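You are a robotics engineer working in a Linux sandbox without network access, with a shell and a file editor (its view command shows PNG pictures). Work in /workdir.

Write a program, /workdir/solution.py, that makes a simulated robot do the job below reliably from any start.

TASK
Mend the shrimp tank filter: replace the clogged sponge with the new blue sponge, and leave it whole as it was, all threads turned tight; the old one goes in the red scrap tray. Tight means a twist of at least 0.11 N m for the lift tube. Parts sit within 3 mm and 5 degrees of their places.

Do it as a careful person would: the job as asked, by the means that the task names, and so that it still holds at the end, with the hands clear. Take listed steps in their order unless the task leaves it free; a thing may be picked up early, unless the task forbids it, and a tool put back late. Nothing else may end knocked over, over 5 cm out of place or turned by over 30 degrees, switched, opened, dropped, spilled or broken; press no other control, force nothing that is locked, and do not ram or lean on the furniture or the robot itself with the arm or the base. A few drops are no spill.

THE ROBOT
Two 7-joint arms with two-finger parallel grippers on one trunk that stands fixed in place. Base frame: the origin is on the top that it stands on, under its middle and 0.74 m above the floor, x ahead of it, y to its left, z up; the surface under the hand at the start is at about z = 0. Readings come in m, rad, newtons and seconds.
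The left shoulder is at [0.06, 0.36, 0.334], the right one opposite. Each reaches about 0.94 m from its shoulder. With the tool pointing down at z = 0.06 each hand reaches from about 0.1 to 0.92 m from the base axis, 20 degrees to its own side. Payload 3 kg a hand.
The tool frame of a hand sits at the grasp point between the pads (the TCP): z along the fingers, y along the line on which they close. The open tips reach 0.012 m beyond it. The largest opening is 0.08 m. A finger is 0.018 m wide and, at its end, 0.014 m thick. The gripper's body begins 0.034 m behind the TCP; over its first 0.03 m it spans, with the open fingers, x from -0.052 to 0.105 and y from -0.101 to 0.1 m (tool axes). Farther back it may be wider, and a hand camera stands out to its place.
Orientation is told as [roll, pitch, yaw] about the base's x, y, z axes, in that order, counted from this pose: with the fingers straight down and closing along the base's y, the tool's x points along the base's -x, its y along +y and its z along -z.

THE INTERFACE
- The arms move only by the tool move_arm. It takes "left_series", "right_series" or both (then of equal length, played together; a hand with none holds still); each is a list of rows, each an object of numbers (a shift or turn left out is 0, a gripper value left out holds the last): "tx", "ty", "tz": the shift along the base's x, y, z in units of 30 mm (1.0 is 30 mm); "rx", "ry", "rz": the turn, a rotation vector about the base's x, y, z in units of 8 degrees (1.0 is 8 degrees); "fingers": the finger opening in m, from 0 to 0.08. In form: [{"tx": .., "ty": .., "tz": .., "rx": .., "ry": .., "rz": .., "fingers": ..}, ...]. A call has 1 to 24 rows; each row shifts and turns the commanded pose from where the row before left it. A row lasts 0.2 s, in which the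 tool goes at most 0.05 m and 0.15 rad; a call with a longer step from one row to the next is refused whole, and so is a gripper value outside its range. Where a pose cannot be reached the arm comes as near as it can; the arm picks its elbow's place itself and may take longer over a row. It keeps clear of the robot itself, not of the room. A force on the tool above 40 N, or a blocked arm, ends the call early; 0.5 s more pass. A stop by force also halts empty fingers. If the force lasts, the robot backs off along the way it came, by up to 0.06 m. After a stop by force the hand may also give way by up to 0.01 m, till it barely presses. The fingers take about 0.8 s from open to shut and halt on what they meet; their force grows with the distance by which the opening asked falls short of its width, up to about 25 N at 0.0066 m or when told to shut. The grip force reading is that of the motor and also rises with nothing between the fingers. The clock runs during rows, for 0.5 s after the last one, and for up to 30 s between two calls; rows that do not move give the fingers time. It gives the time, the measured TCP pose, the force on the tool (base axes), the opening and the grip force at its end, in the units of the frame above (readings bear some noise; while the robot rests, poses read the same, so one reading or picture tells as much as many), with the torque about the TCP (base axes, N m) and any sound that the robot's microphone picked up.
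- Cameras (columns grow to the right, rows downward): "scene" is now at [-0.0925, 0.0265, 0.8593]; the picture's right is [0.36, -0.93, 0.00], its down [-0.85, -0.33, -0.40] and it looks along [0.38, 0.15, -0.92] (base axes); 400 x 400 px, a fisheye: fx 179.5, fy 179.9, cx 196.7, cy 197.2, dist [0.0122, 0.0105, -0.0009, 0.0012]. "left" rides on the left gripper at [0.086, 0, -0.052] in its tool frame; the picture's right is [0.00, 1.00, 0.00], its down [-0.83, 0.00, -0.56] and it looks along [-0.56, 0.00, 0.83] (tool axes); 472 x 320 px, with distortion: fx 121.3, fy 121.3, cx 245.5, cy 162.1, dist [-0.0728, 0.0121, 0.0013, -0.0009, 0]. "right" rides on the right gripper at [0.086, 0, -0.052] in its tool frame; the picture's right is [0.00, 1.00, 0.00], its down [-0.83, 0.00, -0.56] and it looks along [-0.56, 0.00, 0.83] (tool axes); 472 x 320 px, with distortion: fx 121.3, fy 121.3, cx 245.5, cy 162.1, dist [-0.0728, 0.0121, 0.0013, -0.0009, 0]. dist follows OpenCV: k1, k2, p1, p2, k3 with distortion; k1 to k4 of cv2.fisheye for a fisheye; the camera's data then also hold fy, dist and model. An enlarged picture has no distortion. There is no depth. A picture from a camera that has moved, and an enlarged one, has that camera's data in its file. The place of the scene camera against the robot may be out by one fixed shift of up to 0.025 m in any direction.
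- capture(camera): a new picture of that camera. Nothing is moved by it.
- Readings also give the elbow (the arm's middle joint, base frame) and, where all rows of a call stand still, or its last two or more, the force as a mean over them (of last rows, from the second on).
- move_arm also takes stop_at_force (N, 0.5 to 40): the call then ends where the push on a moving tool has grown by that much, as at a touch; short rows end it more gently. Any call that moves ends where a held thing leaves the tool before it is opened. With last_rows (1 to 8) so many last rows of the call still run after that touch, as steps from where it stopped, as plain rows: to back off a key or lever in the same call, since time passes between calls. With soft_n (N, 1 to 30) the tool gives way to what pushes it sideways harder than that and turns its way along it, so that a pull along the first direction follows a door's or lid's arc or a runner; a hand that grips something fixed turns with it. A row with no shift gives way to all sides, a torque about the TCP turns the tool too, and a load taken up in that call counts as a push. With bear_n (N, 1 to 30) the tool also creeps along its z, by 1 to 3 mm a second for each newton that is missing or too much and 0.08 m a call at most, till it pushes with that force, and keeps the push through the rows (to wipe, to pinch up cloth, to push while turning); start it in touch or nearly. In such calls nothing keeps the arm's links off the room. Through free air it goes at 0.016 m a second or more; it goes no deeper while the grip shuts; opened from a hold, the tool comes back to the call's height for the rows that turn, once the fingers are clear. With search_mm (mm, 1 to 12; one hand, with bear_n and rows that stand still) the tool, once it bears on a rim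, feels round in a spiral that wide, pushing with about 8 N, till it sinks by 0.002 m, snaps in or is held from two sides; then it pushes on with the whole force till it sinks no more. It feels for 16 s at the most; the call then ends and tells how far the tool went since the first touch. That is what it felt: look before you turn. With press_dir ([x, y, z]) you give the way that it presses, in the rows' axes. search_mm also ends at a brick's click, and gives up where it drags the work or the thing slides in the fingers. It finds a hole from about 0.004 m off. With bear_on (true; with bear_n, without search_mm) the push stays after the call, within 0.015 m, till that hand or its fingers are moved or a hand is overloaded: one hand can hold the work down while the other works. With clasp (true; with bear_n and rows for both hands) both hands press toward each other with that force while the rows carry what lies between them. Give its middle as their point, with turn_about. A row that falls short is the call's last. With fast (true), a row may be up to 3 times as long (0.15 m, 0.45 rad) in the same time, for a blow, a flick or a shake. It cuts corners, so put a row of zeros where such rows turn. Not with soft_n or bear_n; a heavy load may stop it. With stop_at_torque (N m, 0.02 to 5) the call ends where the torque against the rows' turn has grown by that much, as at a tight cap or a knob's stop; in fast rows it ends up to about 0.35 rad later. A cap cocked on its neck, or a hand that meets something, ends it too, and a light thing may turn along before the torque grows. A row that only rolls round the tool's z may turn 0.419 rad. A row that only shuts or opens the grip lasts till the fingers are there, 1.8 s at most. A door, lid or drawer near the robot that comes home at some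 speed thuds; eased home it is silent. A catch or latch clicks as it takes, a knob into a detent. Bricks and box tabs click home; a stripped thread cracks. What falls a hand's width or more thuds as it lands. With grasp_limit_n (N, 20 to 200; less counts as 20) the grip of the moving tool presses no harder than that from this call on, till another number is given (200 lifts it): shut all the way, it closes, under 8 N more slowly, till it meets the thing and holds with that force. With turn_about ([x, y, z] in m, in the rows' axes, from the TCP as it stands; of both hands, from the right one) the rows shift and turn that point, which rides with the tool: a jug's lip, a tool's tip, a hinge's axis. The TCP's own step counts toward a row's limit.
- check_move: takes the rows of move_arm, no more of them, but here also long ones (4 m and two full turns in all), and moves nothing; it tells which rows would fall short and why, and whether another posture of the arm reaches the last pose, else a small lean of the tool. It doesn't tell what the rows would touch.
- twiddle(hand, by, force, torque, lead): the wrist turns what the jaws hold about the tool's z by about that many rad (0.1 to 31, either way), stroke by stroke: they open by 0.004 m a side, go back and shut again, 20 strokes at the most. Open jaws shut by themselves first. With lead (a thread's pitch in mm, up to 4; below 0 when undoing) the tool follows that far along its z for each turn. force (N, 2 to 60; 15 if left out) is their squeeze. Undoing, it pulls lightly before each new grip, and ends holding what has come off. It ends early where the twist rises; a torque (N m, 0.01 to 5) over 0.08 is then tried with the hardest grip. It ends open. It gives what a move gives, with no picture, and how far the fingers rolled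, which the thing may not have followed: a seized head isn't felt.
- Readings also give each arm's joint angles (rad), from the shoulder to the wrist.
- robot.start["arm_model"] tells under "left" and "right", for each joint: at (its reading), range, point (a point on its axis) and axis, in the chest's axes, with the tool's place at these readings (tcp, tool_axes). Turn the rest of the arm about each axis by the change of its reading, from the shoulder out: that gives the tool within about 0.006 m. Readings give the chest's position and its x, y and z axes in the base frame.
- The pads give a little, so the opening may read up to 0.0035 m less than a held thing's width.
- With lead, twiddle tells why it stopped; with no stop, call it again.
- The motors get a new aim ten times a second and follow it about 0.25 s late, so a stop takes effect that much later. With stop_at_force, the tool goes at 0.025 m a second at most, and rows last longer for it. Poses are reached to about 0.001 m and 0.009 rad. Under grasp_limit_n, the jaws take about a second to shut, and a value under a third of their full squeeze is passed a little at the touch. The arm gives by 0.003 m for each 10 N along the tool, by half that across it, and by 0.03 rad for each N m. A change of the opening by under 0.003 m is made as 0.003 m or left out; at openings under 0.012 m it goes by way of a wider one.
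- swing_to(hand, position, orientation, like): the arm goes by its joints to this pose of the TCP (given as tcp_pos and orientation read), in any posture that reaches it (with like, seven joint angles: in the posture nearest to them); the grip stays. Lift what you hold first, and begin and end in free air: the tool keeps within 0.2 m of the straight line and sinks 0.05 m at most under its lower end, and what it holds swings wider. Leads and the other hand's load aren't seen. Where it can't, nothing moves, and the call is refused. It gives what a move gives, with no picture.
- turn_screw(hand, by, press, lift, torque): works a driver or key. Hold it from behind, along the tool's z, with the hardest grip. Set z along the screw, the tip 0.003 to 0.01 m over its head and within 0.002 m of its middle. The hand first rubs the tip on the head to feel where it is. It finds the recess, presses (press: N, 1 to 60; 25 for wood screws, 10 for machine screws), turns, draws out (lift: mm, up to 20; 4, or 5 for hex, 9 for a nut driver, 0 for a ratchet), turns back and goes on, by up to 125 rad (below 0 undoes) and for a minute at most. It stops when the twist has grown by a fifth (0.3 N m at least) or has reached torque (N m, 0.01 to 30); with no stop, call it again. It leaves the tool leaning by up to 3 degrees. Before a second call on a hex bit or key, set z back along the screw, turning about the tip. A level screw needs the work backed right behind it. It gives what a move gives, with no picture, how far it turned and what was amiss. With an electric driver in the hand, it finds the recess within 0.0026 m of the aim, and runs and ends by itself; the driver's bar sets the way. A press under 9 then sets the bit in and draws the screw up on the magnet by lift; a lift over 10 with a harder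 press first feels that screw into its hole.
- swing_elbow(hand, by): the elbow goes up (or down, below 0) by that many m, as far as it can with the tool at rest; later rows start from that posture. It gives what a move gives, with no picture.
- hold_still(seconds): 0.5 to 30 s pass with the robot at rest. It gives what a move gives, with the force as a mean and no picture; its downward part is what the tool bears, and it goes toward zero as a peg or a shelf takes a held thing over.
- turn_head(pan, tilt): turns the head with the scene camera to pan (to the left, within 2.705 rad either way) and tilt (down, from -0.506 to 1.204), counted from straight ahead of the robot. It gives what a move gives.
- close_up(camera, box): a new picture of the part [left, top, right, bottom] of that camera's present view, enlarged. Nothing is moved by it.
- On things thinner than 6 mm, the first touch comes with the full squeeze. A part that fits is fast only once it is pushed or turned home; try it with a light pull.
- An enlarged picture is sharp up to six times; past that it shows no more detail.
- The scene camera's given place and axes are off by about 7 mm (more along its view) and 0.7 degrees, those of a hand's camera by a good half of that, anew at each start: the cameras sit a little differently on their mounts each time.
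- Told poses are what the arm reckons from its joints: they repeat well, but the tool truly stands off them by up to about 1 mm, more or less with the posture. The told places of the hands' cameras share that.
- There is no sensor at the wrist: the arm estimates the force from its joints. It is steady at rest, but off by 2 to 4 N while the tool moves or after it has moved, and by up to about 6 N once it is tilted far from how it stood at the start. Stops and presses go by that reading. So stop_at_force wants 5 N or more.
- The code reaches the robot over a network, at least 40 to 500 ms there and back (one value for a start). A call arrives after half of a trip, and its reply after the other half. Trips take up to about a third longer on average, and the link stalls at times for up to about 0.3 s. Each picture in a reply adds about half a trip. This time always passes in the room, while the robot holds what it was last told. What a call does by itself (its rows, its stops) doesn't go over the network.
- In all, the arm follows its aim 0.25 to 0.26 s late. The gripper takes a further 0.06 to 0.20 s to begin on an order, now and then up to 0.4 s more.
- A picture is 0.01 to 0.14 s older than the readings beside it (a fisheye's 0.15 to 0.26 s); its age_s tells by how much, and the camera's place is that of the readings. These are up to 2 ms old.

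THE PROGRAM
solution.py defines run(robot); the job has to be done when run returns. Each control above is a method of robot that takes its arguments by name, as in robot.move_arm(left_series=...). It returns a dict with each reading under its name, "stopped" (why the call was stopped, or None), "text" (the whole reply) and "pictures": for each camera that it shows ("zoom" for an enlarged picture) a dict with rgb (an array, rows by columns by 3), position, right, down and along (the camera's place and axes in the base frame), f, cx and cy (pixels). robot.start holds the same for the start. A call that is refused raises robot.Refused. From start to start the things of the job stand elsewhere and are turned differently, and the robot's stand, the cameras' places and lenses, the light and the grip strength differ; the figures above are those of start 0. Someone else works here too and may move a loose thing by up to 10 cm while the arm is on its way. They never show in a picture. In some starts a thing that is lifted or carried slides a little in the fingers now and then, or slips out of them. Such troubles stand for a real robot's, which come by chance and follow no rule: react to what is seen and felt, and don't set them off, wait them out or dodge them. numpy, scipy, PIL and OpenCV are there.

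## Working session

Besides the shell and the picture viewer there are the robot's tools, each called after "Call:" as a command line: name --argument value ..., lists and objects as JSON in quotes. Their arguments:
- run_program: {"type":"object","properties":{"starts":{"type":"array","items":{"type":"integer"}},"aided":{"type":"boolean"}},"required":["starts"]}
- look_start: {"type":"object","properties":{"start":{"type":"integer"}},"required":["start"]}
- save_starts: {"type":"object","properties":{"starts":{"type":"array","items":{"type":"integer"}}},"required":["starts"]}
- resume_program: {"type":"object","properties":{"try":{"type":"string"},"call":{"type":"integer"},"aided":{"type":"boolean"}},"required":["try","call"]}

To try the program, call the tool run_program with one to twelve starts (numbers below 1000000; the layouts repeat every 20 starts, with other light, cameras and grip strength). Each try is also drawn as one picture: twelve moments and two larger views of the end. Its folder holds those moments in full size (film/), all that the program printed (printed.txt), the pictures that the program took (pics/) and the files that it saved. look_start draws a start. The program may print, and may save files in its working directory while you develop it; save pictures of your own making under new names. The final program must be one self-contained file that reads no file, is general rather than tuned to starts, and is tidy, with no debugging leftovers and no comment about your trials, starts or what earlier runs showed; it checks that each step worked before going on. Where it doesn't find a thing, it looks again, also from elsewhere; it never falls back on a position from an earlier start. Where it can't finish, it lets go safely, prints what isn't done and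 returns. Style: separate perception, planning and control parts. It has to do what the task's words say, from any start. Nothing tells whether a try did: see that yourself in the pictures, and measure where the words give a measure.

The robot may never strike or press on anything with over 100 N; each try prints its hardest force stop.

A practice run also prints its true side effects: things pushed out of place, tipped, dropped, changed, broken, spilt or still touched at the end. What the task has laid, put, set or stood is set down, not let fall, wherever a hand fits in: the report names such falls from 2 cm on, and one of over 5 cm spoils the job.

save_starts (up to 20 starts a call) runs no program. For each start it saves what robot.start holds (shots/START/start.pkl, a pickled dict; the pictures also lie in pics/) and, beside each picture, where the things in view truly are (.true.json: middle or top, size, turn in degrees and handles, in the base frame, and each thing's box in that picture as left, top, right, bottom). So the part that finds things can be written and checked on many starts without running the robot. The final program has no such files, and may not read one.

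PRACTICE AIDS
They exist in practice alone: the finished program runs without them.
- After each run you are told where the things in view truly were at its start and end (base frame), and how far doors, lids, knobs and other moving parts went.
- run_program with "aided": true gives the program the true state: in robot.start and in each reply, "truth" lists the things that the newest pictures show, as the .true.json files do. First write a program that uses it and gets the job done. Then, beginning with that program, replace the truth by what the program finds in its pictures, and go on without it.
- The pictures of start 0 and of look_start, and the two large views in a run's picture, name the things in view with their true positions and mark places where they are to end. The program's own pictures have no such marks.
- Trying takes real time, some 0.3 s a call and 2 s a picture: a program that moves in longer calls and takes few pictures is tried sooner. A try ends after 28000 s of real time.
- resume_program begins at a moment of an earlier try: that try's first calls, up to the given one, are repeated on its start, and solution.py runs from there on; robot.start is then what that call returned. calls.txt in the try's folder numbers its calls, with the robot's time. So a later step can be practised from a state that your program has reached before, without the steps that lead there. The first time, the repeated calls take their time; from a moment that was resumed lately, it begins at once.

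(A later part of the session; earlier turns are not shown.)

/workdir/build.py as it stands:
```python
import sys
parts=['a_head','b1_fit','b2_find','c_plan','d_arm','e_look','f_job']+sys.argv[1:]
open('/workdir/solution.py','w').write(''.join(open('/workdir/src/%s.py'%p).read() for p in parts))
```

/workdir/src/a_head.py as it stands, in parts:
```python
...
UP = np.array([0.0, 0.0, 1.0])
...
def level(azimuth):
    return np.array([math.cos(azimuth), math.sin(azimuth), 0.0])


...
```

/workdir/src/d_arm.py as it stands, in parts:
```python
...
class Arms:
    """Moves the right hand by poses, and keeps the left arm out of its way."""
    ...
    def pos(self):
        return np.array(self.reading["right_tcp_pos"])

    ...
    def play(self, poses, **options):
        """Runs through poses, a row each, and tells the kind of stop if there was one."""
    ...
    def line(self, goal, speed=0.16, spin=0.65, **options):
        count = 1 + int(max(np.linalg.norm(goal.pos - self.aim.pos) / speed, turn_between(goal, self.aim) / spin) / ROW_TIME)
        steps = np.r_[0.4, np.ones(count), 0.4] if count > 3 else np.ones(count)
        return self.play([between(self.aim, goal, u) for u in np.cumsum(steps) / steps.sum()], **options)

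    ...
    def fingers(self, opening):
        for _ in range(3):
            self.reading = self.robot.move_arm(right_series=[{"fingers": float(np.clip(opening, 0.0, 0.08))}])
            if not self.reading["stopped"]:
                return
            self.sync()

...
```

Call:
resume_program --try "015_start56" --call 331 --aided true

```text
start 56: the program ran to its end; ended at 506 s after 104 calls; force stops 0; side effects: filter new is still touched; picture: runs/019_start56/film.png
truly, at the start (base frame, m): sponge filter foot middle [0.196, 0.266, 0.068], turned -75.0 degrees; filter stone basket middle [0.196, 0.266, 0.032], turned -75.0 degrees; blue sponge middle [0.258, 0.12, 0.018], turned 140.0 degrees; white sponge middle [0.196, 0.266, 0.093], turned -75.0 degrees; filter top plate middle [0.196, 0.266, 0.114], turned -75.0 degrees; lift tube middle [0.196, 0.266, 0.157], turned -75.0 degrees; clogged sponge middle [0.196, 0.266, 0.062], turned -75.0 degrees; filter scrap top [0.435, 0.015, 0.004], turned -28.0 degrees; sponge filter leaflet middle [0.371, 0.442, 0.133], turned -50.0 degrees; red scrap tray middle [0.435, 0.015, 0.015], turned -28.0 degrees
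truly, at the end (base frame, m): sponge filter foot middle [0.205, 0.271, 0.068], turned -68.0 degrees; filter stone basket middle [0.205, 0.27, 0.032], turned -68.0 degrees; blue sponge middle [0.205, 0.271, 0.133], turned 136.0 degrees; white sponge middle [0.375, 0.135, 0.013], turned -55.0 degrees; lift tube middle [0.236, -0.045, 0.035], turned -164.0 degrees; clogged sponge middle [0.432, 0.013, 0.022], turned -106.0 degrees; filter scrap top [0.435, 0.015, 0.004], turned -28.0 degrees; sponge filter leaflet middle [0.371, 0.442, 0.133], turned -50.0 degrees; red scrap tray middle [0.435, 0.015, 0.015], turned -28.0 degrees
start d0 z0.127 op0.0464 g1.8  | 
 0.0508 [-0. -0.]: rest d2 z0.121 op0.0464 g2.2  | open d-0 z0.119 op0.0505 g0.5  | down d-1 z0.044 op0.0507 g1.3  | slipstop top d-5 z0.127 op0.0511 g2.0  | carry d-6 z0.126 op0.0443 g1.6  | 
 0.0508 [-0.00053947 -0.000842  ]: rest d-5 z0.121 op0.0443 g1.6  | open d-7 z0.119 op0.0505 g0.8  | down d-4 z0.048 op0.0505 g0.3  | top d-9 z0.123 op0.0507 g1.0  | carry d-10 z0.122 op0.0450 g0.9  | 
 0.0508 [ 0.00126301 -0.0008092 ]: rest d-9 z0.121 op0.0454 g3.2  | open d-60 z0.070 op0.0503 g36.8  | down d-60 z0.044 op0.0505 g0.1  | slipstop top d-2 z0.130 op0.0507 g0.1  | carry d-3 z0.129 op0.0450 g1.6  | 
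 0.0503 [-0. -0.]: rest d-2 z0.121 op0.0450 g1.4  | open d-7 z0.116 op0.0503 g1.3  | down d-2 z0.049 op0.0505 g1.8  | top d-23 z0.109 op0.0492 g5.1  | carry d-23 z0.109 op0.0486 g13.6  | 
 0.0513 [-0. -0.]: rest d-24 z0.120 op0.0465 g4.5  | open d-98 z0.044 op0.0517 g0.1  | down d-98 z0.044 op0.0517 g0.1  | top d-8 z0.125 op0.0496 g1.1  | carry d-9 z0.124 op0.0450 g1.5  | 
 0.0508 [-0.00126301  0.0008092 ]: rest d-8 z0.121 op0.0450 g1.0  | open d-79 z0.050 op0.0536 g2.8  | down d-80 z0.044 op0.0511 g0.1  | top d-4 z0.128 op0.0503 g0.8  | carry d-4 z0.128 op0.0448 g1.6  | 
 0.0508 [0.00053947 0.000842  ]: rest d-3 z0.121 op0.0448 g2.2  | open d-13 z0.111 op0.0509 g0.9  | down d-12 z0.046 op0.0511 g2.1  | top d-17 z0.115 op0.0490 g1.4  | carry d-17 z0.115 op0.0486 g14.3  |
```

Call:
resume_program --try "015_start42" --call 338 --aided true

```text
start 42: the program ran to its end; ended at 559 s after 142 calls; force stops 0; side effects: none; picture: runs/020_start42/film.png
truly, at the start (base frame, m): sponge filter foot middle [0.234, 0.142, 0.068], turned -55.0 degrees; filter stone basket middle [0.234, 0.142, 0.032], turned -55.0 degrees; blue sponge middle [0.373, 0.008, 0.018], turned 37.0 degrees; white sponge middle [0.234, 0.142, 0.093], turned -55.0 degrees; filter top plate middle [0.234, 0.142, 0.114], turned -55.0 degrees; lift tube middle [0.234, 0.142, 0.157], turned -55.0 degrees; clogged sponge middle [0.234, 0.142, 0.062], turned -55.0 degrees; filter scrap top [0.517, -0.101, 0.004], turned -53.0 degrees; sponge filter leaflet middle [0.458, 0.272, 0.133], turned -38.0 degrees; red scrap tray middle [0.517, -0.101, 0.015], turned -53.0 degrees
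truly, at the end (base frame, m): sponge filter foot middle [0.228, 0.149, 0.068], turned -51.0 degrees; filter stone basket middle [0.228, 0.149, 0.032], turned -52.0 degrees; blue sponge middle [0.228, 0.149, 0.062], turned -105.0 degrees; white sponge middle [0.092, 0.24, 0.013], turned 31.0 degrees; filter top plate middle [0.35, -0.12, 0.008], turned -82.0 degrees; lift tube middle [0.23, -0.03, 0.035], turned 164.0 degrees; clogged sponge middle [0.527, -0.111, 0.022], turned -93.0 degrees; filter scrap top [0.517, -0.101, 0.004], turned -53.0 degrees; sponge filter leaflet middle [0.458, 0.272, 0.133], turned -38.0 degrees; red scrap tray middle [0.517, -0.101, 0.015], turned -53.0 degrees
start d0 z0.128 op0.0445 g2.1  | 
 0.0508 [-0. -0.]: rest d1 z0.121 op0.0447 g2.4  | open d-1 z0.119 op0.0507 g0.6  | down d1 z0.082 op0.0510 g2.3  | top d-52 z0.080 op0.0519 g0.0  | carry d-52 z0.080 op0.0459 g0.1  | again d0 z0.135 op0.0487 g21.0  | 
 0.0508 [-0.00062971 -0.00077683]: slipstop rest d1 z0.121 op0.0454 g1.9  | open d1 z0.121 op0.0505 g0.8  | down d26 z0.118 op0.0525 g9.4  | top d28 z0.160 op0.0505 g0.2  | carry d-132 z0.000 op0.0456 g0.0  | again d-135 z0.000 op0.0456 g0.0  | 
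 0.0508 [ 0.00116525 -0.00094456]: rest d-256 z0.000 op0.0456 g0.1  | open d-256 z0.000 op0.0505 g0.2  | down d-337 z0.000 op0.0505 g0.0  | top d-132 z0.000 op0.0505 g0.0  | carry d-132 z0.000 op0.0456 g0.1  | again d-135 z0.000 op0.0456 g0.1  | 
 0.0503 [-0. -0.]: rest d-257 z0.000 op0.0456 g0.0  | open d-257 z0.000 op0.0505 g0.0  | down d-339 z0.000 op0.0505 g0.1  | top d-134 z0.000 op0.0505 g0.1  | carry d-133 z0.000 op0.0456 g0.2  | again d-136 z0.000 op0.0456 g0.0  | 
 0.0513 [-0. -0.]: rest d-257 z0.000 op0.0456 g0.0  | open d-257 z0.000 op0.0517 g0.3  | down d-339 z0.000 op0.0517 g0.1  | top d-133 z0.000 op0.0517 g0.0  | carry d-133 z0.000 op0.0456 g0.0  | again d-136 z0.000 op0.0456 g0.0  | 
 0.0508 [-0.00116525  0.00094456]: rest d-256 z0.000 op0.0456 g0.1  | open d-256 z0.000 op0.0505 g0.0  | down d-338 z0.000 op0.0505 g0.0  | top d-133 z0.000 op0.0505 g0.0  | carry d-133 z0.000 op0.0456 g0.1  | again d-136 z0.000 op0.0456 g0.0  | 
 0.0508 [0.00062971 0.00077683]: rest d-257 z0.000 op0.0456 g0.0  | open d-257 z0.000 op0.0505 g0.0  | down d-339 z0.000 op0.0505 g0.1  | top d-132 z0.000 op0.0505 g0.0  | carry d-132 z0.000 op0.0456 g0.1  | again d-135 z0.000 op0.0456 g0.0  |
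```

```bash
cd /workdir
cat > src/x_exp.py <<'EOF'

def run(robot):
    arms = Arms(robot)
    S = {}
    name, half, grip, seat = ('blue sponge', 0.018, 0.021, 0.044) if arms.pos[1] > 0.2 else ('white sponge', 0.013, 0.018, 0.080)
    def truth(tag):
        r = arms.reading
        t = {x['name']: x for x in robot.close_up(camera='right', box=[100, 40, 400, 300]).get('truth', [])}
        f, u = t.get('sponge filter foot'), t.get(name)
        S['u'] = u['centre'][2] - half; S['d'] = S['u'] + grip - arms.pos[2]
        print(tag, 'd%.0f' % (1000 * S['d']), 'z%.0f' % (1000 * S['u']), 'op%.1f g%.0f' % (1000 * arms.opening, arms.squeeze), (r['stopped'] or '')[33:50], end='| ')
    home = arms.aim; off = np.zeros(2)
    def at(z, o=0): return home._replace(pos=np.r_[home.pos[:2] + off + o, z + grip])
    def to(z, o=0, **kw):
        for _ in range(3):
            if arms.line(at(z, o), **kw) != 'slip': break
            print('slipstop', end=' ')
    def pinch():
        for k in range(6):
            arms.fingers(0.0506)
            print('p%.1f/%.0f' % (1000 * arms.opening, arms.squeeze), end=' ')
            if 0.0499 < arms.opening < 0.0513 and arms.squeeze < 4: return
            arms.fingers(0.055)
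    truth('start')
    side = np.cross(UP, level(home.heading))[:2]; fwd = level(home.heading)[:2]
    for o in (0 * side, 0.001 * side, -0.0008 * fwd, 0 * side, 0.0008 * fwd, -0.001 * side, 0.001 * side):
        off = o
        print('\n', end='')
        to(0.1195 - S['d'], 0.003 * fwd, speed=0.02); truth('rest')
        pinch(); truth('open')
        d = S['d'] if S['u'] > 0.11 else 0
        if S['u'] > 0.11:
            arms.play([at(0.120 - d - 0.001 * k, 0.0012 * math.sin(k * math.pi / 2) * side) for k in range(9)]); truth('wig')
            if 0.1 < S['u'] < 0.117:
                to(seat + 0.001 - S['d'], speed=0.04); truth('down')
        arms.fingers(0.068); to(seat)
        for _ in range(2):
            pinch()
            to(0.130, speed=0.08); truth('top')
            if S['u'] > 0.1: break
            arms.fingers(0.068); to(seat)
        if S['u'] < 0.123: to(0.128 - S['d'])
        arms.fingers(0.046)
        to(0.120, speed=0.02, stop_at_force=6); truth('reseat')
EOF
python3 build.py x_exp
```

```text
(no output)
```

Call:
resume_program --try "015_start56" --call 331 --aided true

```text
start 56: the program ran to its end; ended at 584 s after 169 calls; force stops 1, the hardest at 48 N; side effects: filter new is still touched; picture: runs/021_start56/film.png
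truly, at the start (base frame, m): sponge filter foot middle [0.196, 0.266, 0.068], turned -75.0 degrees; filter stone basket middle [0.196, 0.266, 0.032], turned -75.0 degrees; blue sponge middle [0.258, 0.12, 0.018], turned 140.0 degrees; white sponge middle [0.196, 0.266, 0.093], turned -75.0 degrees; filter top plate middle [0.196, 0.266, 0.114], turned -75.0 degrees; lift tube middle [0.196, 0.266, 0.157], turned -75.0 degrees; clogged sponge middle [0.196, 0.266, 0.062], turned -75.0 degrees; filter scrap top [0.435, 0.015, 0.004], turned -28.0 degrees; sponge filter leaflet middle [0.371, 0.442, 0.133], turned -50.0 degrees; red scrap tray middle [0.435, 0.015, 0.015], turned -28.0 degrees
truly, at the end (base frame, m): sponge filter foot middle [0.202, 0.271, 0.068], turned -67.0 degrees; filter stone basket middle [0.202, 0.27, 0.032], turned -67.0 degrees; blue sponge middle [0.202, 0.271, 0.14], turned 136.0 degrees; white sponge middle [0.375, 0.135, 0.013], turned -55.0 degrees; lift tube middle [0.236, -0.045, 0.035], turned -164.0 degrees; clogged sponge middle [0.432, 0.013, 0.022], turned -106.0 degrees; filter scrap top [0.435, 0.015, 0.004], turned -28.0 degrees; sponge filter leaflet middle [0.371, 0.442, 0.133], turned -50.0 degrees; red scrap tray middle [0.435, 0.015, 0.015], turned -28.0 degrees
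start d0 z127 op46.4 g2 | 
rest d1 z121 op46.4 g2 | p50.5/1 open d1 z119 op50.5 g1 | wig d-1 z109 op50.9 g2 | down d-3 z44 op51.1 g2 | p50.9/1 slipstop top d-8 z122 op50.5 g0 | reseat d-8 z121 op46.5 g2 e force on the to| 
rest d-7 z121 op46.4 g2 | p50.5/0 open d-8 z119 op50.5 g0 | wig d-9 z112 op50.7 g2 | down d-7 z46 op50.7 g1 | p50.7/1 top d-10 z120 op49.8 g2 | reseat d-11 z121 op45.8 g4 e force on the to| 
rest d-10 z121 op45.2 g2 | p50.7/2 open d-13 z118 op50.7 g2 | wig d-19 z106 op50.5 g2 | down d-18 z46 op50.3 g1 | p50.9/1 top d-7 z123 op50.7 g1 | reseat d-4 z123 op45.0 g2 e force on the to| 
rest d-3 z121 op45.2 g2 | p50.5/2 open d-5 z118 op50.5 g2 | wig d-9 z109 op50.5 g1 | down d-9 z45 op51.1 g5 | p49.2/2 p49.0/33 p49.6/1 p49.2/2 p50.5/1 top d-8 z122 op50.7 g2 | reseat d-7 z122 op44.8 g1 e force on the to| 
rest d-8 z120 op45.2 g3 | p50.7/2 open d-13 z114 op50.7 g2 | wig d-19 z106 op50.9 g2 | down d-21 z44 op50.9 g1 | p49.4/1 p49.0/33 p50.5/0 top d-7 z123 op50.5 g1 | reseat d-9 z122 op46.2 g2 e force on the to| 
rest d-9 z121 op46.2 g2 | p50.9/0 open d-10 z119 op50.9 g0 | wig d-12 z113 op49.0 g32 | down d-11 z111 op48.8 g31 e force on the to| p49.8/3 p49.0/32 p49.4/1 p48.8/32 p49.2/2 p49.8/0 top d-19 z111 op54.7 g1 | reseat d-18 z122 op45.2 g2 e force on the to| 
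rest d-18 z121 op45.2 g2 | p50.3/0 open d-20 z118 op50.3 g0 | wig d-22 z111 op50.9 g4 | slipstop down d-13 z54 op50.5 g2 | p50.7/1 slipstop top d-8 z123 op50.7 g1 | reseat d-8 z122 op45.2 g2 e force on the to|
```

Call:
resume_program --try "015_start42" --call 338 --aided true

```text
start 42: the program ran to its end; ended at 526 s after 156 calls; force stops 0; side effects: filter fine is still touched; picture: runs/022_start42/film.png
truly, at the start (base frame, m): sponge filter foot middle [0.234, 0.142, 0.068], turned -55.0 degrees; filter stone basket middle [0.234, 0.142, 0.032], turned -55.0 degrees; blue sponge middle [0.373, 0.008, 0.018], turned 37.0 degrees; white sponge middle [0.234, 0.142, 0.093], turned -55.0 degrees; filter top plate middle [0.234, 0.142, 0.114], turned -55.0 degrees; lift tube middle [0.234, 0.142, 0.157], turned -55.0 degrees; clogged sponge middle [0.234, 0.142, 0.062], turned -55.0 degrees; filter scrap top [0.517, -0.101, 0.004], turned -53.0 degrees; sponge filter leaflet middle [0.458, 0.272, 0.133], turned -38.0 degrees; red scrap tray middle [0.517, -0.101, 0.015], turned -53.0 degrees
truly, at the end (base frame, m): sponge filter foot middle [0.236, 0.143, 0.068], turned -58.0 degrees; blue sponge middle [0.235, 0.143, 0.062], turned -90.0 degrees; white sponge middle [0.235, 0.143, 0.136], turned -72.0 degrees; filter top plate middle [0.35, -0.12, 0.008], turned -82.0 degrees; lift tube middle [0.23, -0.03, 0.035], turned 164.0 degrees; clogged sponge middle [0.527, -0.111, 0.022], turned -93.0 degrees; filter scrap top [0.517, -0.101, 0.004], turned -53.0 degrees; sponge filter leaflet middle [0.458, 0.272, 0.133], turned -38.0 degrees; red scrap tray middle [0.517, -0.101, 0.015], turned -53.0 degrees
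start d0 z128 op44.5 g2 | 
rest d2 z121 op44.4 g2 | p50.8/1 open d-1 z118 op50.8 g1 | wig d-2 z111 op50.7 g1 | down d-3 z80 op50.7 g1 | p49.6/7 p49.6/8 p50.7/2 slipstop top d-2 z128 op50.7 g0 | reseat d-6 z121 op46.1 g2 e force on the to| 
rest d-5 z121 op46.2 g3 | p49.3/35 p50.3/0 open d-46 z80 op50.3 g0 | p50.5/1 slipstop top d-3 z127 op50.5 g0 | reseat d-4 z121 op44.7 g2 e force on the to| 
rest d-4 z121 op44.7 g3 | p51.0/1 open d-10 z114 op51.0 g1 | wig d-18 z105 op51.0 g1 | down d-16 z82 op51.0 g0 | p49.6/37 p50.7/1 top d-1 z129 op50.5 g1 | reseat d-1 z121 op46.3 g2 e force on the to| 
rest d-1 z120 op46.3 g1 | p50.5/2 open d-4 z117 op50.5 g2 | wig d-8 z108 op50.5 g2 | down d-8 z81 op50.5 g1 | p50.7/1 slipstop top d-3 z127 op50.7 g1 | reseat d-5 z121 op46.3 g2 e force on the to| 
rest d-4 z121 op46.3 g2 | p50.5/1 open d-4 z119 op50.5 g1 | wig d-3 z113 op50.7 g2 | down d-2 z82 op50.5 g1 | p49.6/3 p49.3/36 p49.6/1 p50.7/1 slipstop top d-3 z127 op50.7 g1 | reseat d0 z122 op46.3 g2 e force on the to| 
rest d2 z121 op46.1 g1 | p51.2/0 open d2 z121 op51.2 g0 | wig d11 z121 op50.7 g1 | p49.1/4 p49.0/33 p48.9/33 p49.6/0 p49.3/8 p50.5/2 top d4 z134 op50.5 g1 | reseat d-0 z121 op46.1 g2 e force on the to| 
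rest d-0 z120 op46.2 g3 | p50.3/1 open d-2 z118 op50.3 g1 | wig d-4 z110 op50.3 g1 | down d-2 z83 op50.5 g2 | p50.5/2 slipstop top d-6 z124 op50.5 g0 | reseat d-5 z123 op45.4 g2 e force on the to|
```

```bash
cd /workdir
cat src/b1_fit.py
```

```text
# ======================================================================================
# Perception
# ======================================================================================

# The result of laying a model on a picture: where it is and how well its edges match, from 0 to 1.
Match = namedtuple("Match", "body score")


def sample(image, pixels):
    """The image's values at pixels given as an array of (column, row) pairs."""
    count = pixels.size // 2
    grid = np.resize(pixels.astype(np.float32), (count // 256 + 1, 256, 2))
    values = cv2.remap(image, grid, None, cv2.INTER_LINEAR, borderMode=cv2.BORDER_REPLICATE)
    return values.reshape(-1, image.shape[2])[:count].reshape(pixels.shape[:-1] + image.shape[2:])


class View:
    """One picture of the hand's camera, and how the hand stood for it."""

    def __init__(self, picture, tool_pos, tool_frame, opening, mount):
        self.picture = picture
        self.tool_pos, self.tool_frame, self.opening = tool_pos, tool_frame, opening
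        self.image = cv2.GaussianBlur(np.asarray(picture["rgb"], np.float32), (0, 0), 0.9)
        self.size = np.array(self.image.shape[1::-1])
        self.grains = {}
        self.seat_camera(mount)

    def seat_camera(self, mount):
        """Corrects the told place of the camera by the mount's shift and turn, in the camera's axes."""
        told = np.column_stack([self.picture[k] for k in ("right", "down", "along")])
        self.pos = self.picture["position"] + told @ mount[:3]
        self.axes = told @ turned(mount[3:])

    def project(self, points):
        p = self.picture
        local = (points - self.pos) @ self.axes
        x, y = (np.clip(local[..., k] / np.maximum(local[..., 2], 1e-4), -3.0, 3.0) for k in (0, 1))
        if p.get("dist") is not None:
            k1, k2, p1, p2, k3 = p["dist"]
            rr = x * x + y * y
            gain = 1 + rr * (k1 + rr * (k2 + rr * k3))
            x, y = x * gain + 2 * p1 * x * y + p2 * (rr + 2 * x * x), y * gain + 2 * p2 * x * y + p1 * (rr + 2 * y * y)
        return np.stack([p["cx"] + p["f"] * x, p["cy"] + p.get("fy", p["f"]) * y], -1)

    def scale(self, point):
        """Pixels to the metre at a point."""
        return self.picture["f"] / max((point - self.pos) @ self.axes[:, 2], 0.02)

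    def shows(self, points, bodies=()):
        """Which points lie in the frame and are hidden neither by the hand nor by the bodies."""
        pixels = self.project(points)
        seen = ((pixels > 2) & (pixels < self.size - 3)).all(1)
        start = (points - self.tool_pos) @ self.tool_frame
        ray = (self.pos - points) @ self.tool_frame + 1e-9
        for box in hand_boxes(self.opening)[:6]:
            a, b = (box[:, 0] - 0.002 - start) / ray, (box[:, 1] + 0.002 - start) / ray
            seen &= np.minimum(a, b).max(1).clip(0) >= np.maximum(a, b).min(1).clip(None, 1)
        for body in bodies:
            inverse = np.linalg.inv(body.axes).T
            start, ray = (points - body.pos) @ inverse, (self.pos - points) @ inverse + 1e-9
            nearest = -(start[:, :2] * ray[:, :2]).sum(1) / (ray[:, :2] ** 2).sum(1)
            for bore, radius, bottom, top in body.shape.solids:
                enter, leave = np.sort([(z - start[:, 2]) / ray[:, 2] for z in (bottom + 2e-4, top - 2e-4)], 0).clip(0, 1)
                off = [span(start + t[:, None] * ray, 0) for t in (enter, leave, np.clip(nearest, enter, leave))]
                seen &= ~((leave > enter) & (off[2] < radius - 2e-4) & (np.maximum(off[0], off[1]) > bore + 2e-4))
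        return seen

    def grain(self, blur):
        """At each pixel the direction of the edge there, as a doubled angle, shrunk where it is faint."""
        blur = max(1, round(blur))
        if blur not in self.grains:
            image = np.sqrt(self.image + 4) * 16
            dx, dy = (cv2.Sobel(image, -1, *order, scale=1 / 8) for order in ((1, 0), (0, 1)))
            tensor = np.dstack([(dx * dx - dy * dy).sum(2), (2 * dx * dy).sum(2), (dx * dx + dy * dy).sum(2)])
            tensor = cv2.GaussianBlur(tensor, (0, 0), blur)
            self.grains[blur] = tensor[..., :2] / (tensor[..., 2:] + 3 * np.median(tensor[..., 2]))
        return self.grains[blur]


def outline(view, body, others=()):
    """The visible rims and side lines of a body: points and their tangents, in the body's own frame."""
    points, tangents = [], []
    for radius, height in body.shape.rims:
        a = np.linspace(0, 2 * math.pi, int(24 + 1400 * radius), endpoint=False)
        points.append(np.c_[radius * np.cos(a), radius * np.sin(a), np.full(len(a), height)])
        tangents.append(np.c_[-np.sin(a), np.cos(a), np.zeros(len(a))])
    eye = np.linalg.solve(body.axes, view.pos - body.pos)
    for _, radius, bottom, top in body.shape.solids:
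        steep = span(eye, 0) / np.linalg.norm(eye - UP * top)
        heights = np.linspace(bottom, top, int((top - bottom) * steep / 0.002) + 2)[1:-1]
        if span(eye, 0) > 1.2 * radius and len(heights):
            for side in (-1, 1):
                a = math.atan2(eye[1], eye[0]) + side * math.acos(radius / span(eye, 0))
                points.append(radius * level(a) + heights[:, None] * UP)
                tangents.append(np.tile(UP, (len(heights), 1)))
    points, tangents = np.vstack(points), np.vstack(tangents)
    seen = view.shows(body.pos + points @ body.axes.T, [body, *others])
    return points[seen], tangents[seen]


def trace(view, bodies, blockers=()):
    """The bodies' outlines in a view: own-frame points for each body, room points, pixel normals."""
    own, points, tips = [], [], []
    for k, body in enumerate(bodies):
        local, tangents = outline(view, body, [*bodies[:k], *bodies[k + 1:], *blockers])
        own.append(local)
        points.append(body.pos + local @ body.axes.T)
        tips.append(points[-1] + 1e-4 * tangents @ body.axes.T)
    points = np.vstack(points)
    along = view.project(np.vstack(tips)) - view.project(points)
    return own, points, np.c_[along[:, 1], -along[:, 0]] / (np.linalg.norm(along, axis=1, keepdims=True) + 1e-12)


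def edge_scores(view, bodies, shifts, blur, blockers=()):
    """How well the picture's edges run along the bodies' outline, for each shift of the bodies."""
    _, points, normals = trace(view, bodies, blockers)
    if len(points) < 15:
        return np.zeros(len(shifts))
    grain = sample(view.grain(blur * view.scale(points.mean(0))), view.project(points + shifts[:, None]))
    doubled = np.c_[normals[:, 0] ** 2 - normals[:, 1] ** 2, 2 * normals[:, 0] * normals[:, 1]]
    return (grain * doubled).sum(2).mean(1)


def shift_grid(reach, step, *directions):
    ticks = np.arange(-reach, reach + step / 2, step)
    return np.stack(np.meshgrid(*[ticks] * len(directions)), -1).reshape(-1, len(directions)) @ np.array(directions)


def find_edges(view, pixels, normals, reach):
    """The strongest nearby edge along each normal, to a fraction of a pixel, and its weight."""
    steps = np.arange(-math.ceil(reach) - 1, math.ceil(reach) + 1.1, 0.5)
    line = pixels[:, None] + steps[:, None] * normals[:, None]
    sideways = normals[:, None, ::-1] * [1, -1]
    profile = sum(sample(view.image, line + k * sideways) for k in (-1.5, 0.0, 1.5)) / 3
    slope = np.linalg.norm(profile[:, 2:] - profile[:, :-2], axis=2)
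    before, at, after = slope[:, :-2], slope[:, 1:-1], slope[:, 2:]
    merit = np.where((at >= before) & (at > after), at, 0) * np.exp(-(steps[2:-2] / reach) ** 2)
    pick = np.arange(len(pixels)), merit.argmax(1)
    offset = steps[2:-2][pick[1]] + 0.25 * (before - after)[pick] / np.minimum((before - 2 * at + after)[pick], -1e-6)
    weight = np.where(merit[pick] > 0, at[pick] ** 2 / (at[pick] ** 2 + 9), 0)
    return pixels + np.where(weight > 0, offset, 0)[:, None] * normals, weight


def fit_edges(views, place, spread, blockers=(), start=0.0, reaches=(0.002, 0.001, 0.0006, 0.0004)):
    """Finds the numbers for which place(numbers, k), a list of bodies, lies on the edges of view k.

    The numbers are expected to lie within their spread of zero.
    """
    spread = np.array(spread, float)
    x = start / spread
    for reach in reaches:
        marks = []
        for k, view in enumerate(views):
            own, points, normals = trace(view, place(x * spread, k), blockers)
            if len(points) >= 15:
                pixels = max(1.5, reach * view.scale(points.mean(0)))
                marks.append((k, own, normals, pixels / 3, *find_edges(view, view.project(points), normals, pixels)))
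        if not marks:
            break

        def misses(y):
            found = []
            for k, own, normals, unit, edges, _ in marks:
                points = np.vstack([b.pos + local @ b.axes.T for b, local in zip(place(y * spread, k), own)])
                found.append(((views[k].project(points) - edges) * normals).sum(1) / unit)
            return np.concatenate(found)

        miss = misses(x)
        slopes = np.column_stack([(misses(x + 0.01 * e) - miss) / 0.01 for e in np.eye(len(x))])
        step = np.zeros(len(x))
        for _ in range(6):
            weight = 0.3 * np.concatenate([m[5] for m in marks]) / (1 + (miss + slopes @ step) ** 2)
            step = -np.linalg.solve((slopes.T * weight) @ slopes + np.eye(len(x)), (slopes.T * weight) @ miss + x)
        x = x + step
    return x * spread


def judged(view, bodies, blockers=()):
    return Match(bodies[0], edge_scores(view, bodies, np.zeros((1, 3)), 0.0, blockers)[0])


def moved(bodies, shift):
    return [b._replace(pos=b.pos + shift) for b in bodies]


def fit_level(view, bodies, reach, blockers=(), rise=1e-6):
    """Slides bodies over the table, by up to reach, until they lie on the picture's edges."""
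    step = max(0.001, 1 / view.scale(bodies[0].pos), reach / 12)
    shifts = shift_grid(reach, step, level(0), level(math.pi / 2))
    bodies = moved(bodies, shifts[edge_scores(view, bodies, shifts, 0.7 * step, blockers).argmax()])
    shift = fit_edges([view], lambda x, _: moved(bodies, x), [0.003, 0.003, rise], blockers)
    return judged(view, moved(bodies, shift), blockers)


def resting(part, spot, azimuth, lean):
    """A part with its middle over a spot, leaning toward an azimuth and just touching the spot's level."""
    axes = turned(lean * level(azimuth + math.pi / 2))
    body = Body(part.shape, spot - axes[:, 2] * part.height / 2, axes)
    return body._replace(pos=body.pos + UP * (spot[2] - hull_points(body)[:, 2].min()))


def fit_loose(view, part, spot, reach, blockers=()):
    """Finds a part near a spot, whether it stands there or has fallen over."""
    upright = fit_level(view, [standing(part.shape, spot)], reach, blockers)
    if upright.score > 0.72:
        return upright
    leans = [deg(15), deg(35), deg(60), deg(96 if part is TUBE else 90)]
    guesses = [resting(part, spot, a, lean) for lean in leans for a in np.arange(0, 2 * math.pi, deg(15))]
    if not part.soft:
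        guesses.append(resting(part, spot, 0.0, math.pi))
    shifts = shift_grid(reach, 0.002, level(0), level(math.pi / 2))
    scores = np.array([edge_scores(view, [guess], shifts, 0.0015, blockers) for guess in guesses])
    matches = [upright._replace(score=upright.score + 0.05)]
    for k in np.argsort(-scores.max(1))[:5]:
        guess = guesses[k]
        centre = middle(part, guess) + shifts[scores[k].argmax()]

        def place(x, _):
            axes = turned(guess.axes[:, :2] @ x[3:]) @ guess.axes
            return [Body(part.shape, centre + x[:3] - axes[:, 2] * part.height / 2, axes)]

        numbers = fit_edges([view], place, [0.003, 0.003, 0.002, 0.15, 0.15], blockers,
                            reaches=(0.003, 0.002, 0.002, 0.001, 0.0006))
        matches.append(judged(view, place(numbers, 0), blockers))
    return max(matches, key=lambda m: m.score)


def fit_held(view, part, guess, blockers=(), wide=False):
    """Finds a part between the fingers, where it may have slid or turned about the line of the grip."""
    x, y, z = view.tool_frame.T
    axis = guess.axes[:, 2] - y * (guess.axes[:, 2] @ y)
    axis /= np.linalg.norm(axis)
    squash = min(1.0, view.opening / (2 * part.radius)) if part.soft else 1.0

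    def posed(shift, lean, roll=0.0, wider=0.0, longer=0.0):
        turn = turned(y * lean + np.cross(y, axis) * roll)
        axes = turn @ np.column_stack([np.cross(y, axis) * (1 + longer), y * (squash + wider), axis])
        return Body(part.shape, view.tool_pos + shift + turn @ (guess.pos - view.tool_pos), axes)

    shifts = shift_grid(0.016 if wide else 0.004, 0.001, x, z)
    leans = np.arange(-deg(40), deg(41), deg(5)) if wide else [0.0]
    scores = np.array([edge_scores(view, [posed(0, lean)], shifts, 0.0007, blockers) for lean in leans])
    soft = 0.02 if part.soft else 1e-6
    matches = []
    for k in np.argsort(-scores.max(1))[:3]:
        shift, lean = shifts[scores[k].argmax()], leans[k]
        place = lambda v, _: [posed(shift + view.tool_frame @ v[:3], lean + v[3], *v[4:])]
        numbers = fit_edges([view], place, [0.003, 0.002, 0.003, 0.05, 0.01, soft, soft], blockers)
        matches.append(judged(view, place(numbers, 0), blockers))
    return max(matches, key=lambda m: m.score)


def filter_bodies(pos, stack):
    return [standing(FOOT, pos)] + [standing(p.shape, pos + UP * p.seat) for p in stack]


def fit_mount(views, bodies):
    """Finds how the camera truly sits on the hand from several views of the filter as it stands.

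    The numbers are the mount's shift and turn, the filter's shift, and a small shift for each view,
    as the arm's told poses are a little off.
    """
    spread = np.array([0.003] * 3 + [0.006] * 3 + [0.01] * 2 + [0.0003] * (3 * len(views)))
    shifts = shift_grid(0.016, 0.002, *np.eye(3))
    ends = bodies[0].pos + UP * np.array([[0.0], [STEM_TOP]])
    seen = [view.project(ends + shifts[edge_scores(view, bodies, shifts, 0.0014).argmax()]) for view in views]

    def shift_in(x, k):
        views[k].seat_camera(x[:6])
        return np.r_[x[6:8], 0] + x[8 + 3 * k:11 + 3 * k]

    def misses(y):
        pixels = [view.project(ends + shift_in(y * spread, k)) for k, view in enumerate(views)]
        return np.r_[y, np.ravel([(a - b) / view.scale(ends[0]) / 0.0015 for a, b, view in zip(pixels, seen, views)])]

    def place(x, k):
        return moved(bodies, shift_in(x, k))

    rough = least_squares(misses, np.zeros(len(spread)), loss="soft_l1").x * spread
    x = fit_edges(views, place, spread, start=rough, reaches=(0.003, 0.002, 0.002, 0.001, 0.0006, 0.0004, 0.0004))
    return x[:6], [judged(view, place(x, k)) for k, view in enumerate(views)]
```

```bash
cd /workdir && cat src/b2_find.py
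```

```text
# Tests on the redness, blueness and lightness of a place, each as a logarithm against the bare table's.
COLOURS = {
    "bare": lambda r, b, light: (abs(r) < 0.05) & (abs(b) < 0.06),
    "red": lambda r, b, light: r > 0.55,
    "blue": lambda r, b, light: (r < -0.35) & (b > 0.65),
    "green": lambda r, b, light: (r < -0.5) & (b < 0.55) & (light > -1.8),
    "brown": lambda r, b, light: (r > 0.03) & (r < 0.45) & (b < -0.25),
    "white": lambda r, b, light: (abs(r) < 0.15) & (b > 0.06) & (b < 0.35) & (light > -0.3),
    "grey": lambda r, b, light: (abs(r) < 0.25) & (b > 0.06) & (b < 0.4) & (light < -0.2),
    "black": lambda r, b, light: (r < 0.1) & (b > -0.1) & (b < 0.75) & (light < -0.75),
}


def tints(view, points):
    red, green, blue = np.log(sample(view.image, view.project(points)) + 4).T
    return np.column_stack([red - green, blue - (red + green) / 2, (red + green + blue) / 3])


class Table:
    """A map of the table top, drawn from wide views by the table's own colour."""

    CELL = 0.005

    def __init__(self):
        x, y = np.meshgrid(np.arange(-0.1, 0.95, self.CELL), np.arange(-0.6, 0.75, self.CELL), indexing="ij")
        self.cells = np.column_stack([x.ravel(), y.ravel(), np.zeros(x.size)])
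        self.bare = np.zeros(x.shape, bool)
        self.layers = []
        self.room = np.zeros(x.shape)
        self.patch = self.cells[span(self.cells, [0.33, -0.05, 0.0]) < 0.25][::7]

    def coloured(self, view, colour, points):
        """Which of the points a wide view shows in that colour."""
        patch = self.patch[view.shows(self.patch)]
        if len(patch) < 30:
            return np.zeros(len(points), bool)
        seen = view.shows(points)
        if seen.any():
            seen[seen] = COLOURS[colour](*(tints(view, points[seen]) - np.median(tints(view, patch), axis=0)).T)
        return seen

    def layer(self, view, colour, height):
        return self.coloured(view, colour, self.cells + UP * height).reshape(self.bare.shape)

    def add(self, view):
        self.layers.append((view, self.layer(view, "bare", 0.0)))
        self.bare |= self.layers[-1][1]

    def settle(self, bodies, covered):
        """Works out the free top by a vote of the views. The (place, radius) pairs in covered belong to it."""
        votes = sum(np.where(bare, 1, -1) * view.shows(self.cells, bodies).reshape(bare.shape) for view, bare in self.layers)
        top = self.bare & (votes >= 0)
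        for pos, radius in covered:
            top |= (span(self.cells, pos) < radius).reshape(top.shape)
        labels, count = ndimage.label(ndimage.binary_opening(top, iterations=2))
        if not count:
            raise Setback("the table is not seen")
        top = ndimage.binary_fill_holes(labels == np.bincount(labels[labels > 0]).argmax())
        self.room = (ndimage.distance_transform_edt(top) - ndimage.distance_transform_edt(~top)) * self.CELL
        self.patch = self.cells[(self.bare & (self.room > 0.02)).ravel()][::7]

    def room_at(self, points):
        """How far inside the free top the points lie, as seen from above."""
        index = np.round((points[:, :2] - self.cells[0, :2]) / self.CELL).astype(int)
        return self.room[tuple(np.clip(index, 0, np.array(self.room.shape) - 1).T)]

    def spots(self, view, colour, radius, height):
        """Where things of that colour and size seem to stand on the table, the likeliest first."""
        blobs = ndimage.gaussian_filter(self.layer(view, colour, height).astype(float), 0.6 * radius / self.CELL)
        around = ndimage.gaussian_filter(self.bare.astype(float), (0.03 + radius) / self.CELL)
        on_table = (around > 0.25) & (self.room > -0.01)
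        peaks = np.flatnonzero((blobs == ndimage.maximum_filter(blobs, 9)) & (blobs > 0.15) & on_table)
        return self.cells[peaks[np.argsort(-(blobs * around).ravel()[peaks])]]

    def find_tray(self, view):
        """The tray's middle and the azimuth of its long side, or None."""
        for spot in self.spots(view, "red", 0.05, TRAY_RIM / 2)[:2]:
            points = spot + shift_grid(0.12, 0.002, level(0), level(math.pi / 2))
            red = self.coloured(view, "red", points + UP * TRAY_RIM) & self.coloured(view, "red", points + UP * TRAY_FLOOR)
            red = ndimage.binary_opening(red.reshape(math.isqrt(len(red)), -1), iterations=1).ravel()
            if red.sum() > 1000:
                middle, sides, angle = cv2.minAreaRect(points[red, :2].astype(np.float32) * 1000)
                if np.abs(np.sort(sides)[::-1] / 2000 - TRAY_HALF).max() < 0.008:
                    return Tray(np.r_[middle, 0.0] / 1000, deg(angle if sides[0] > sides[1] else angle + 90))
        return None
```

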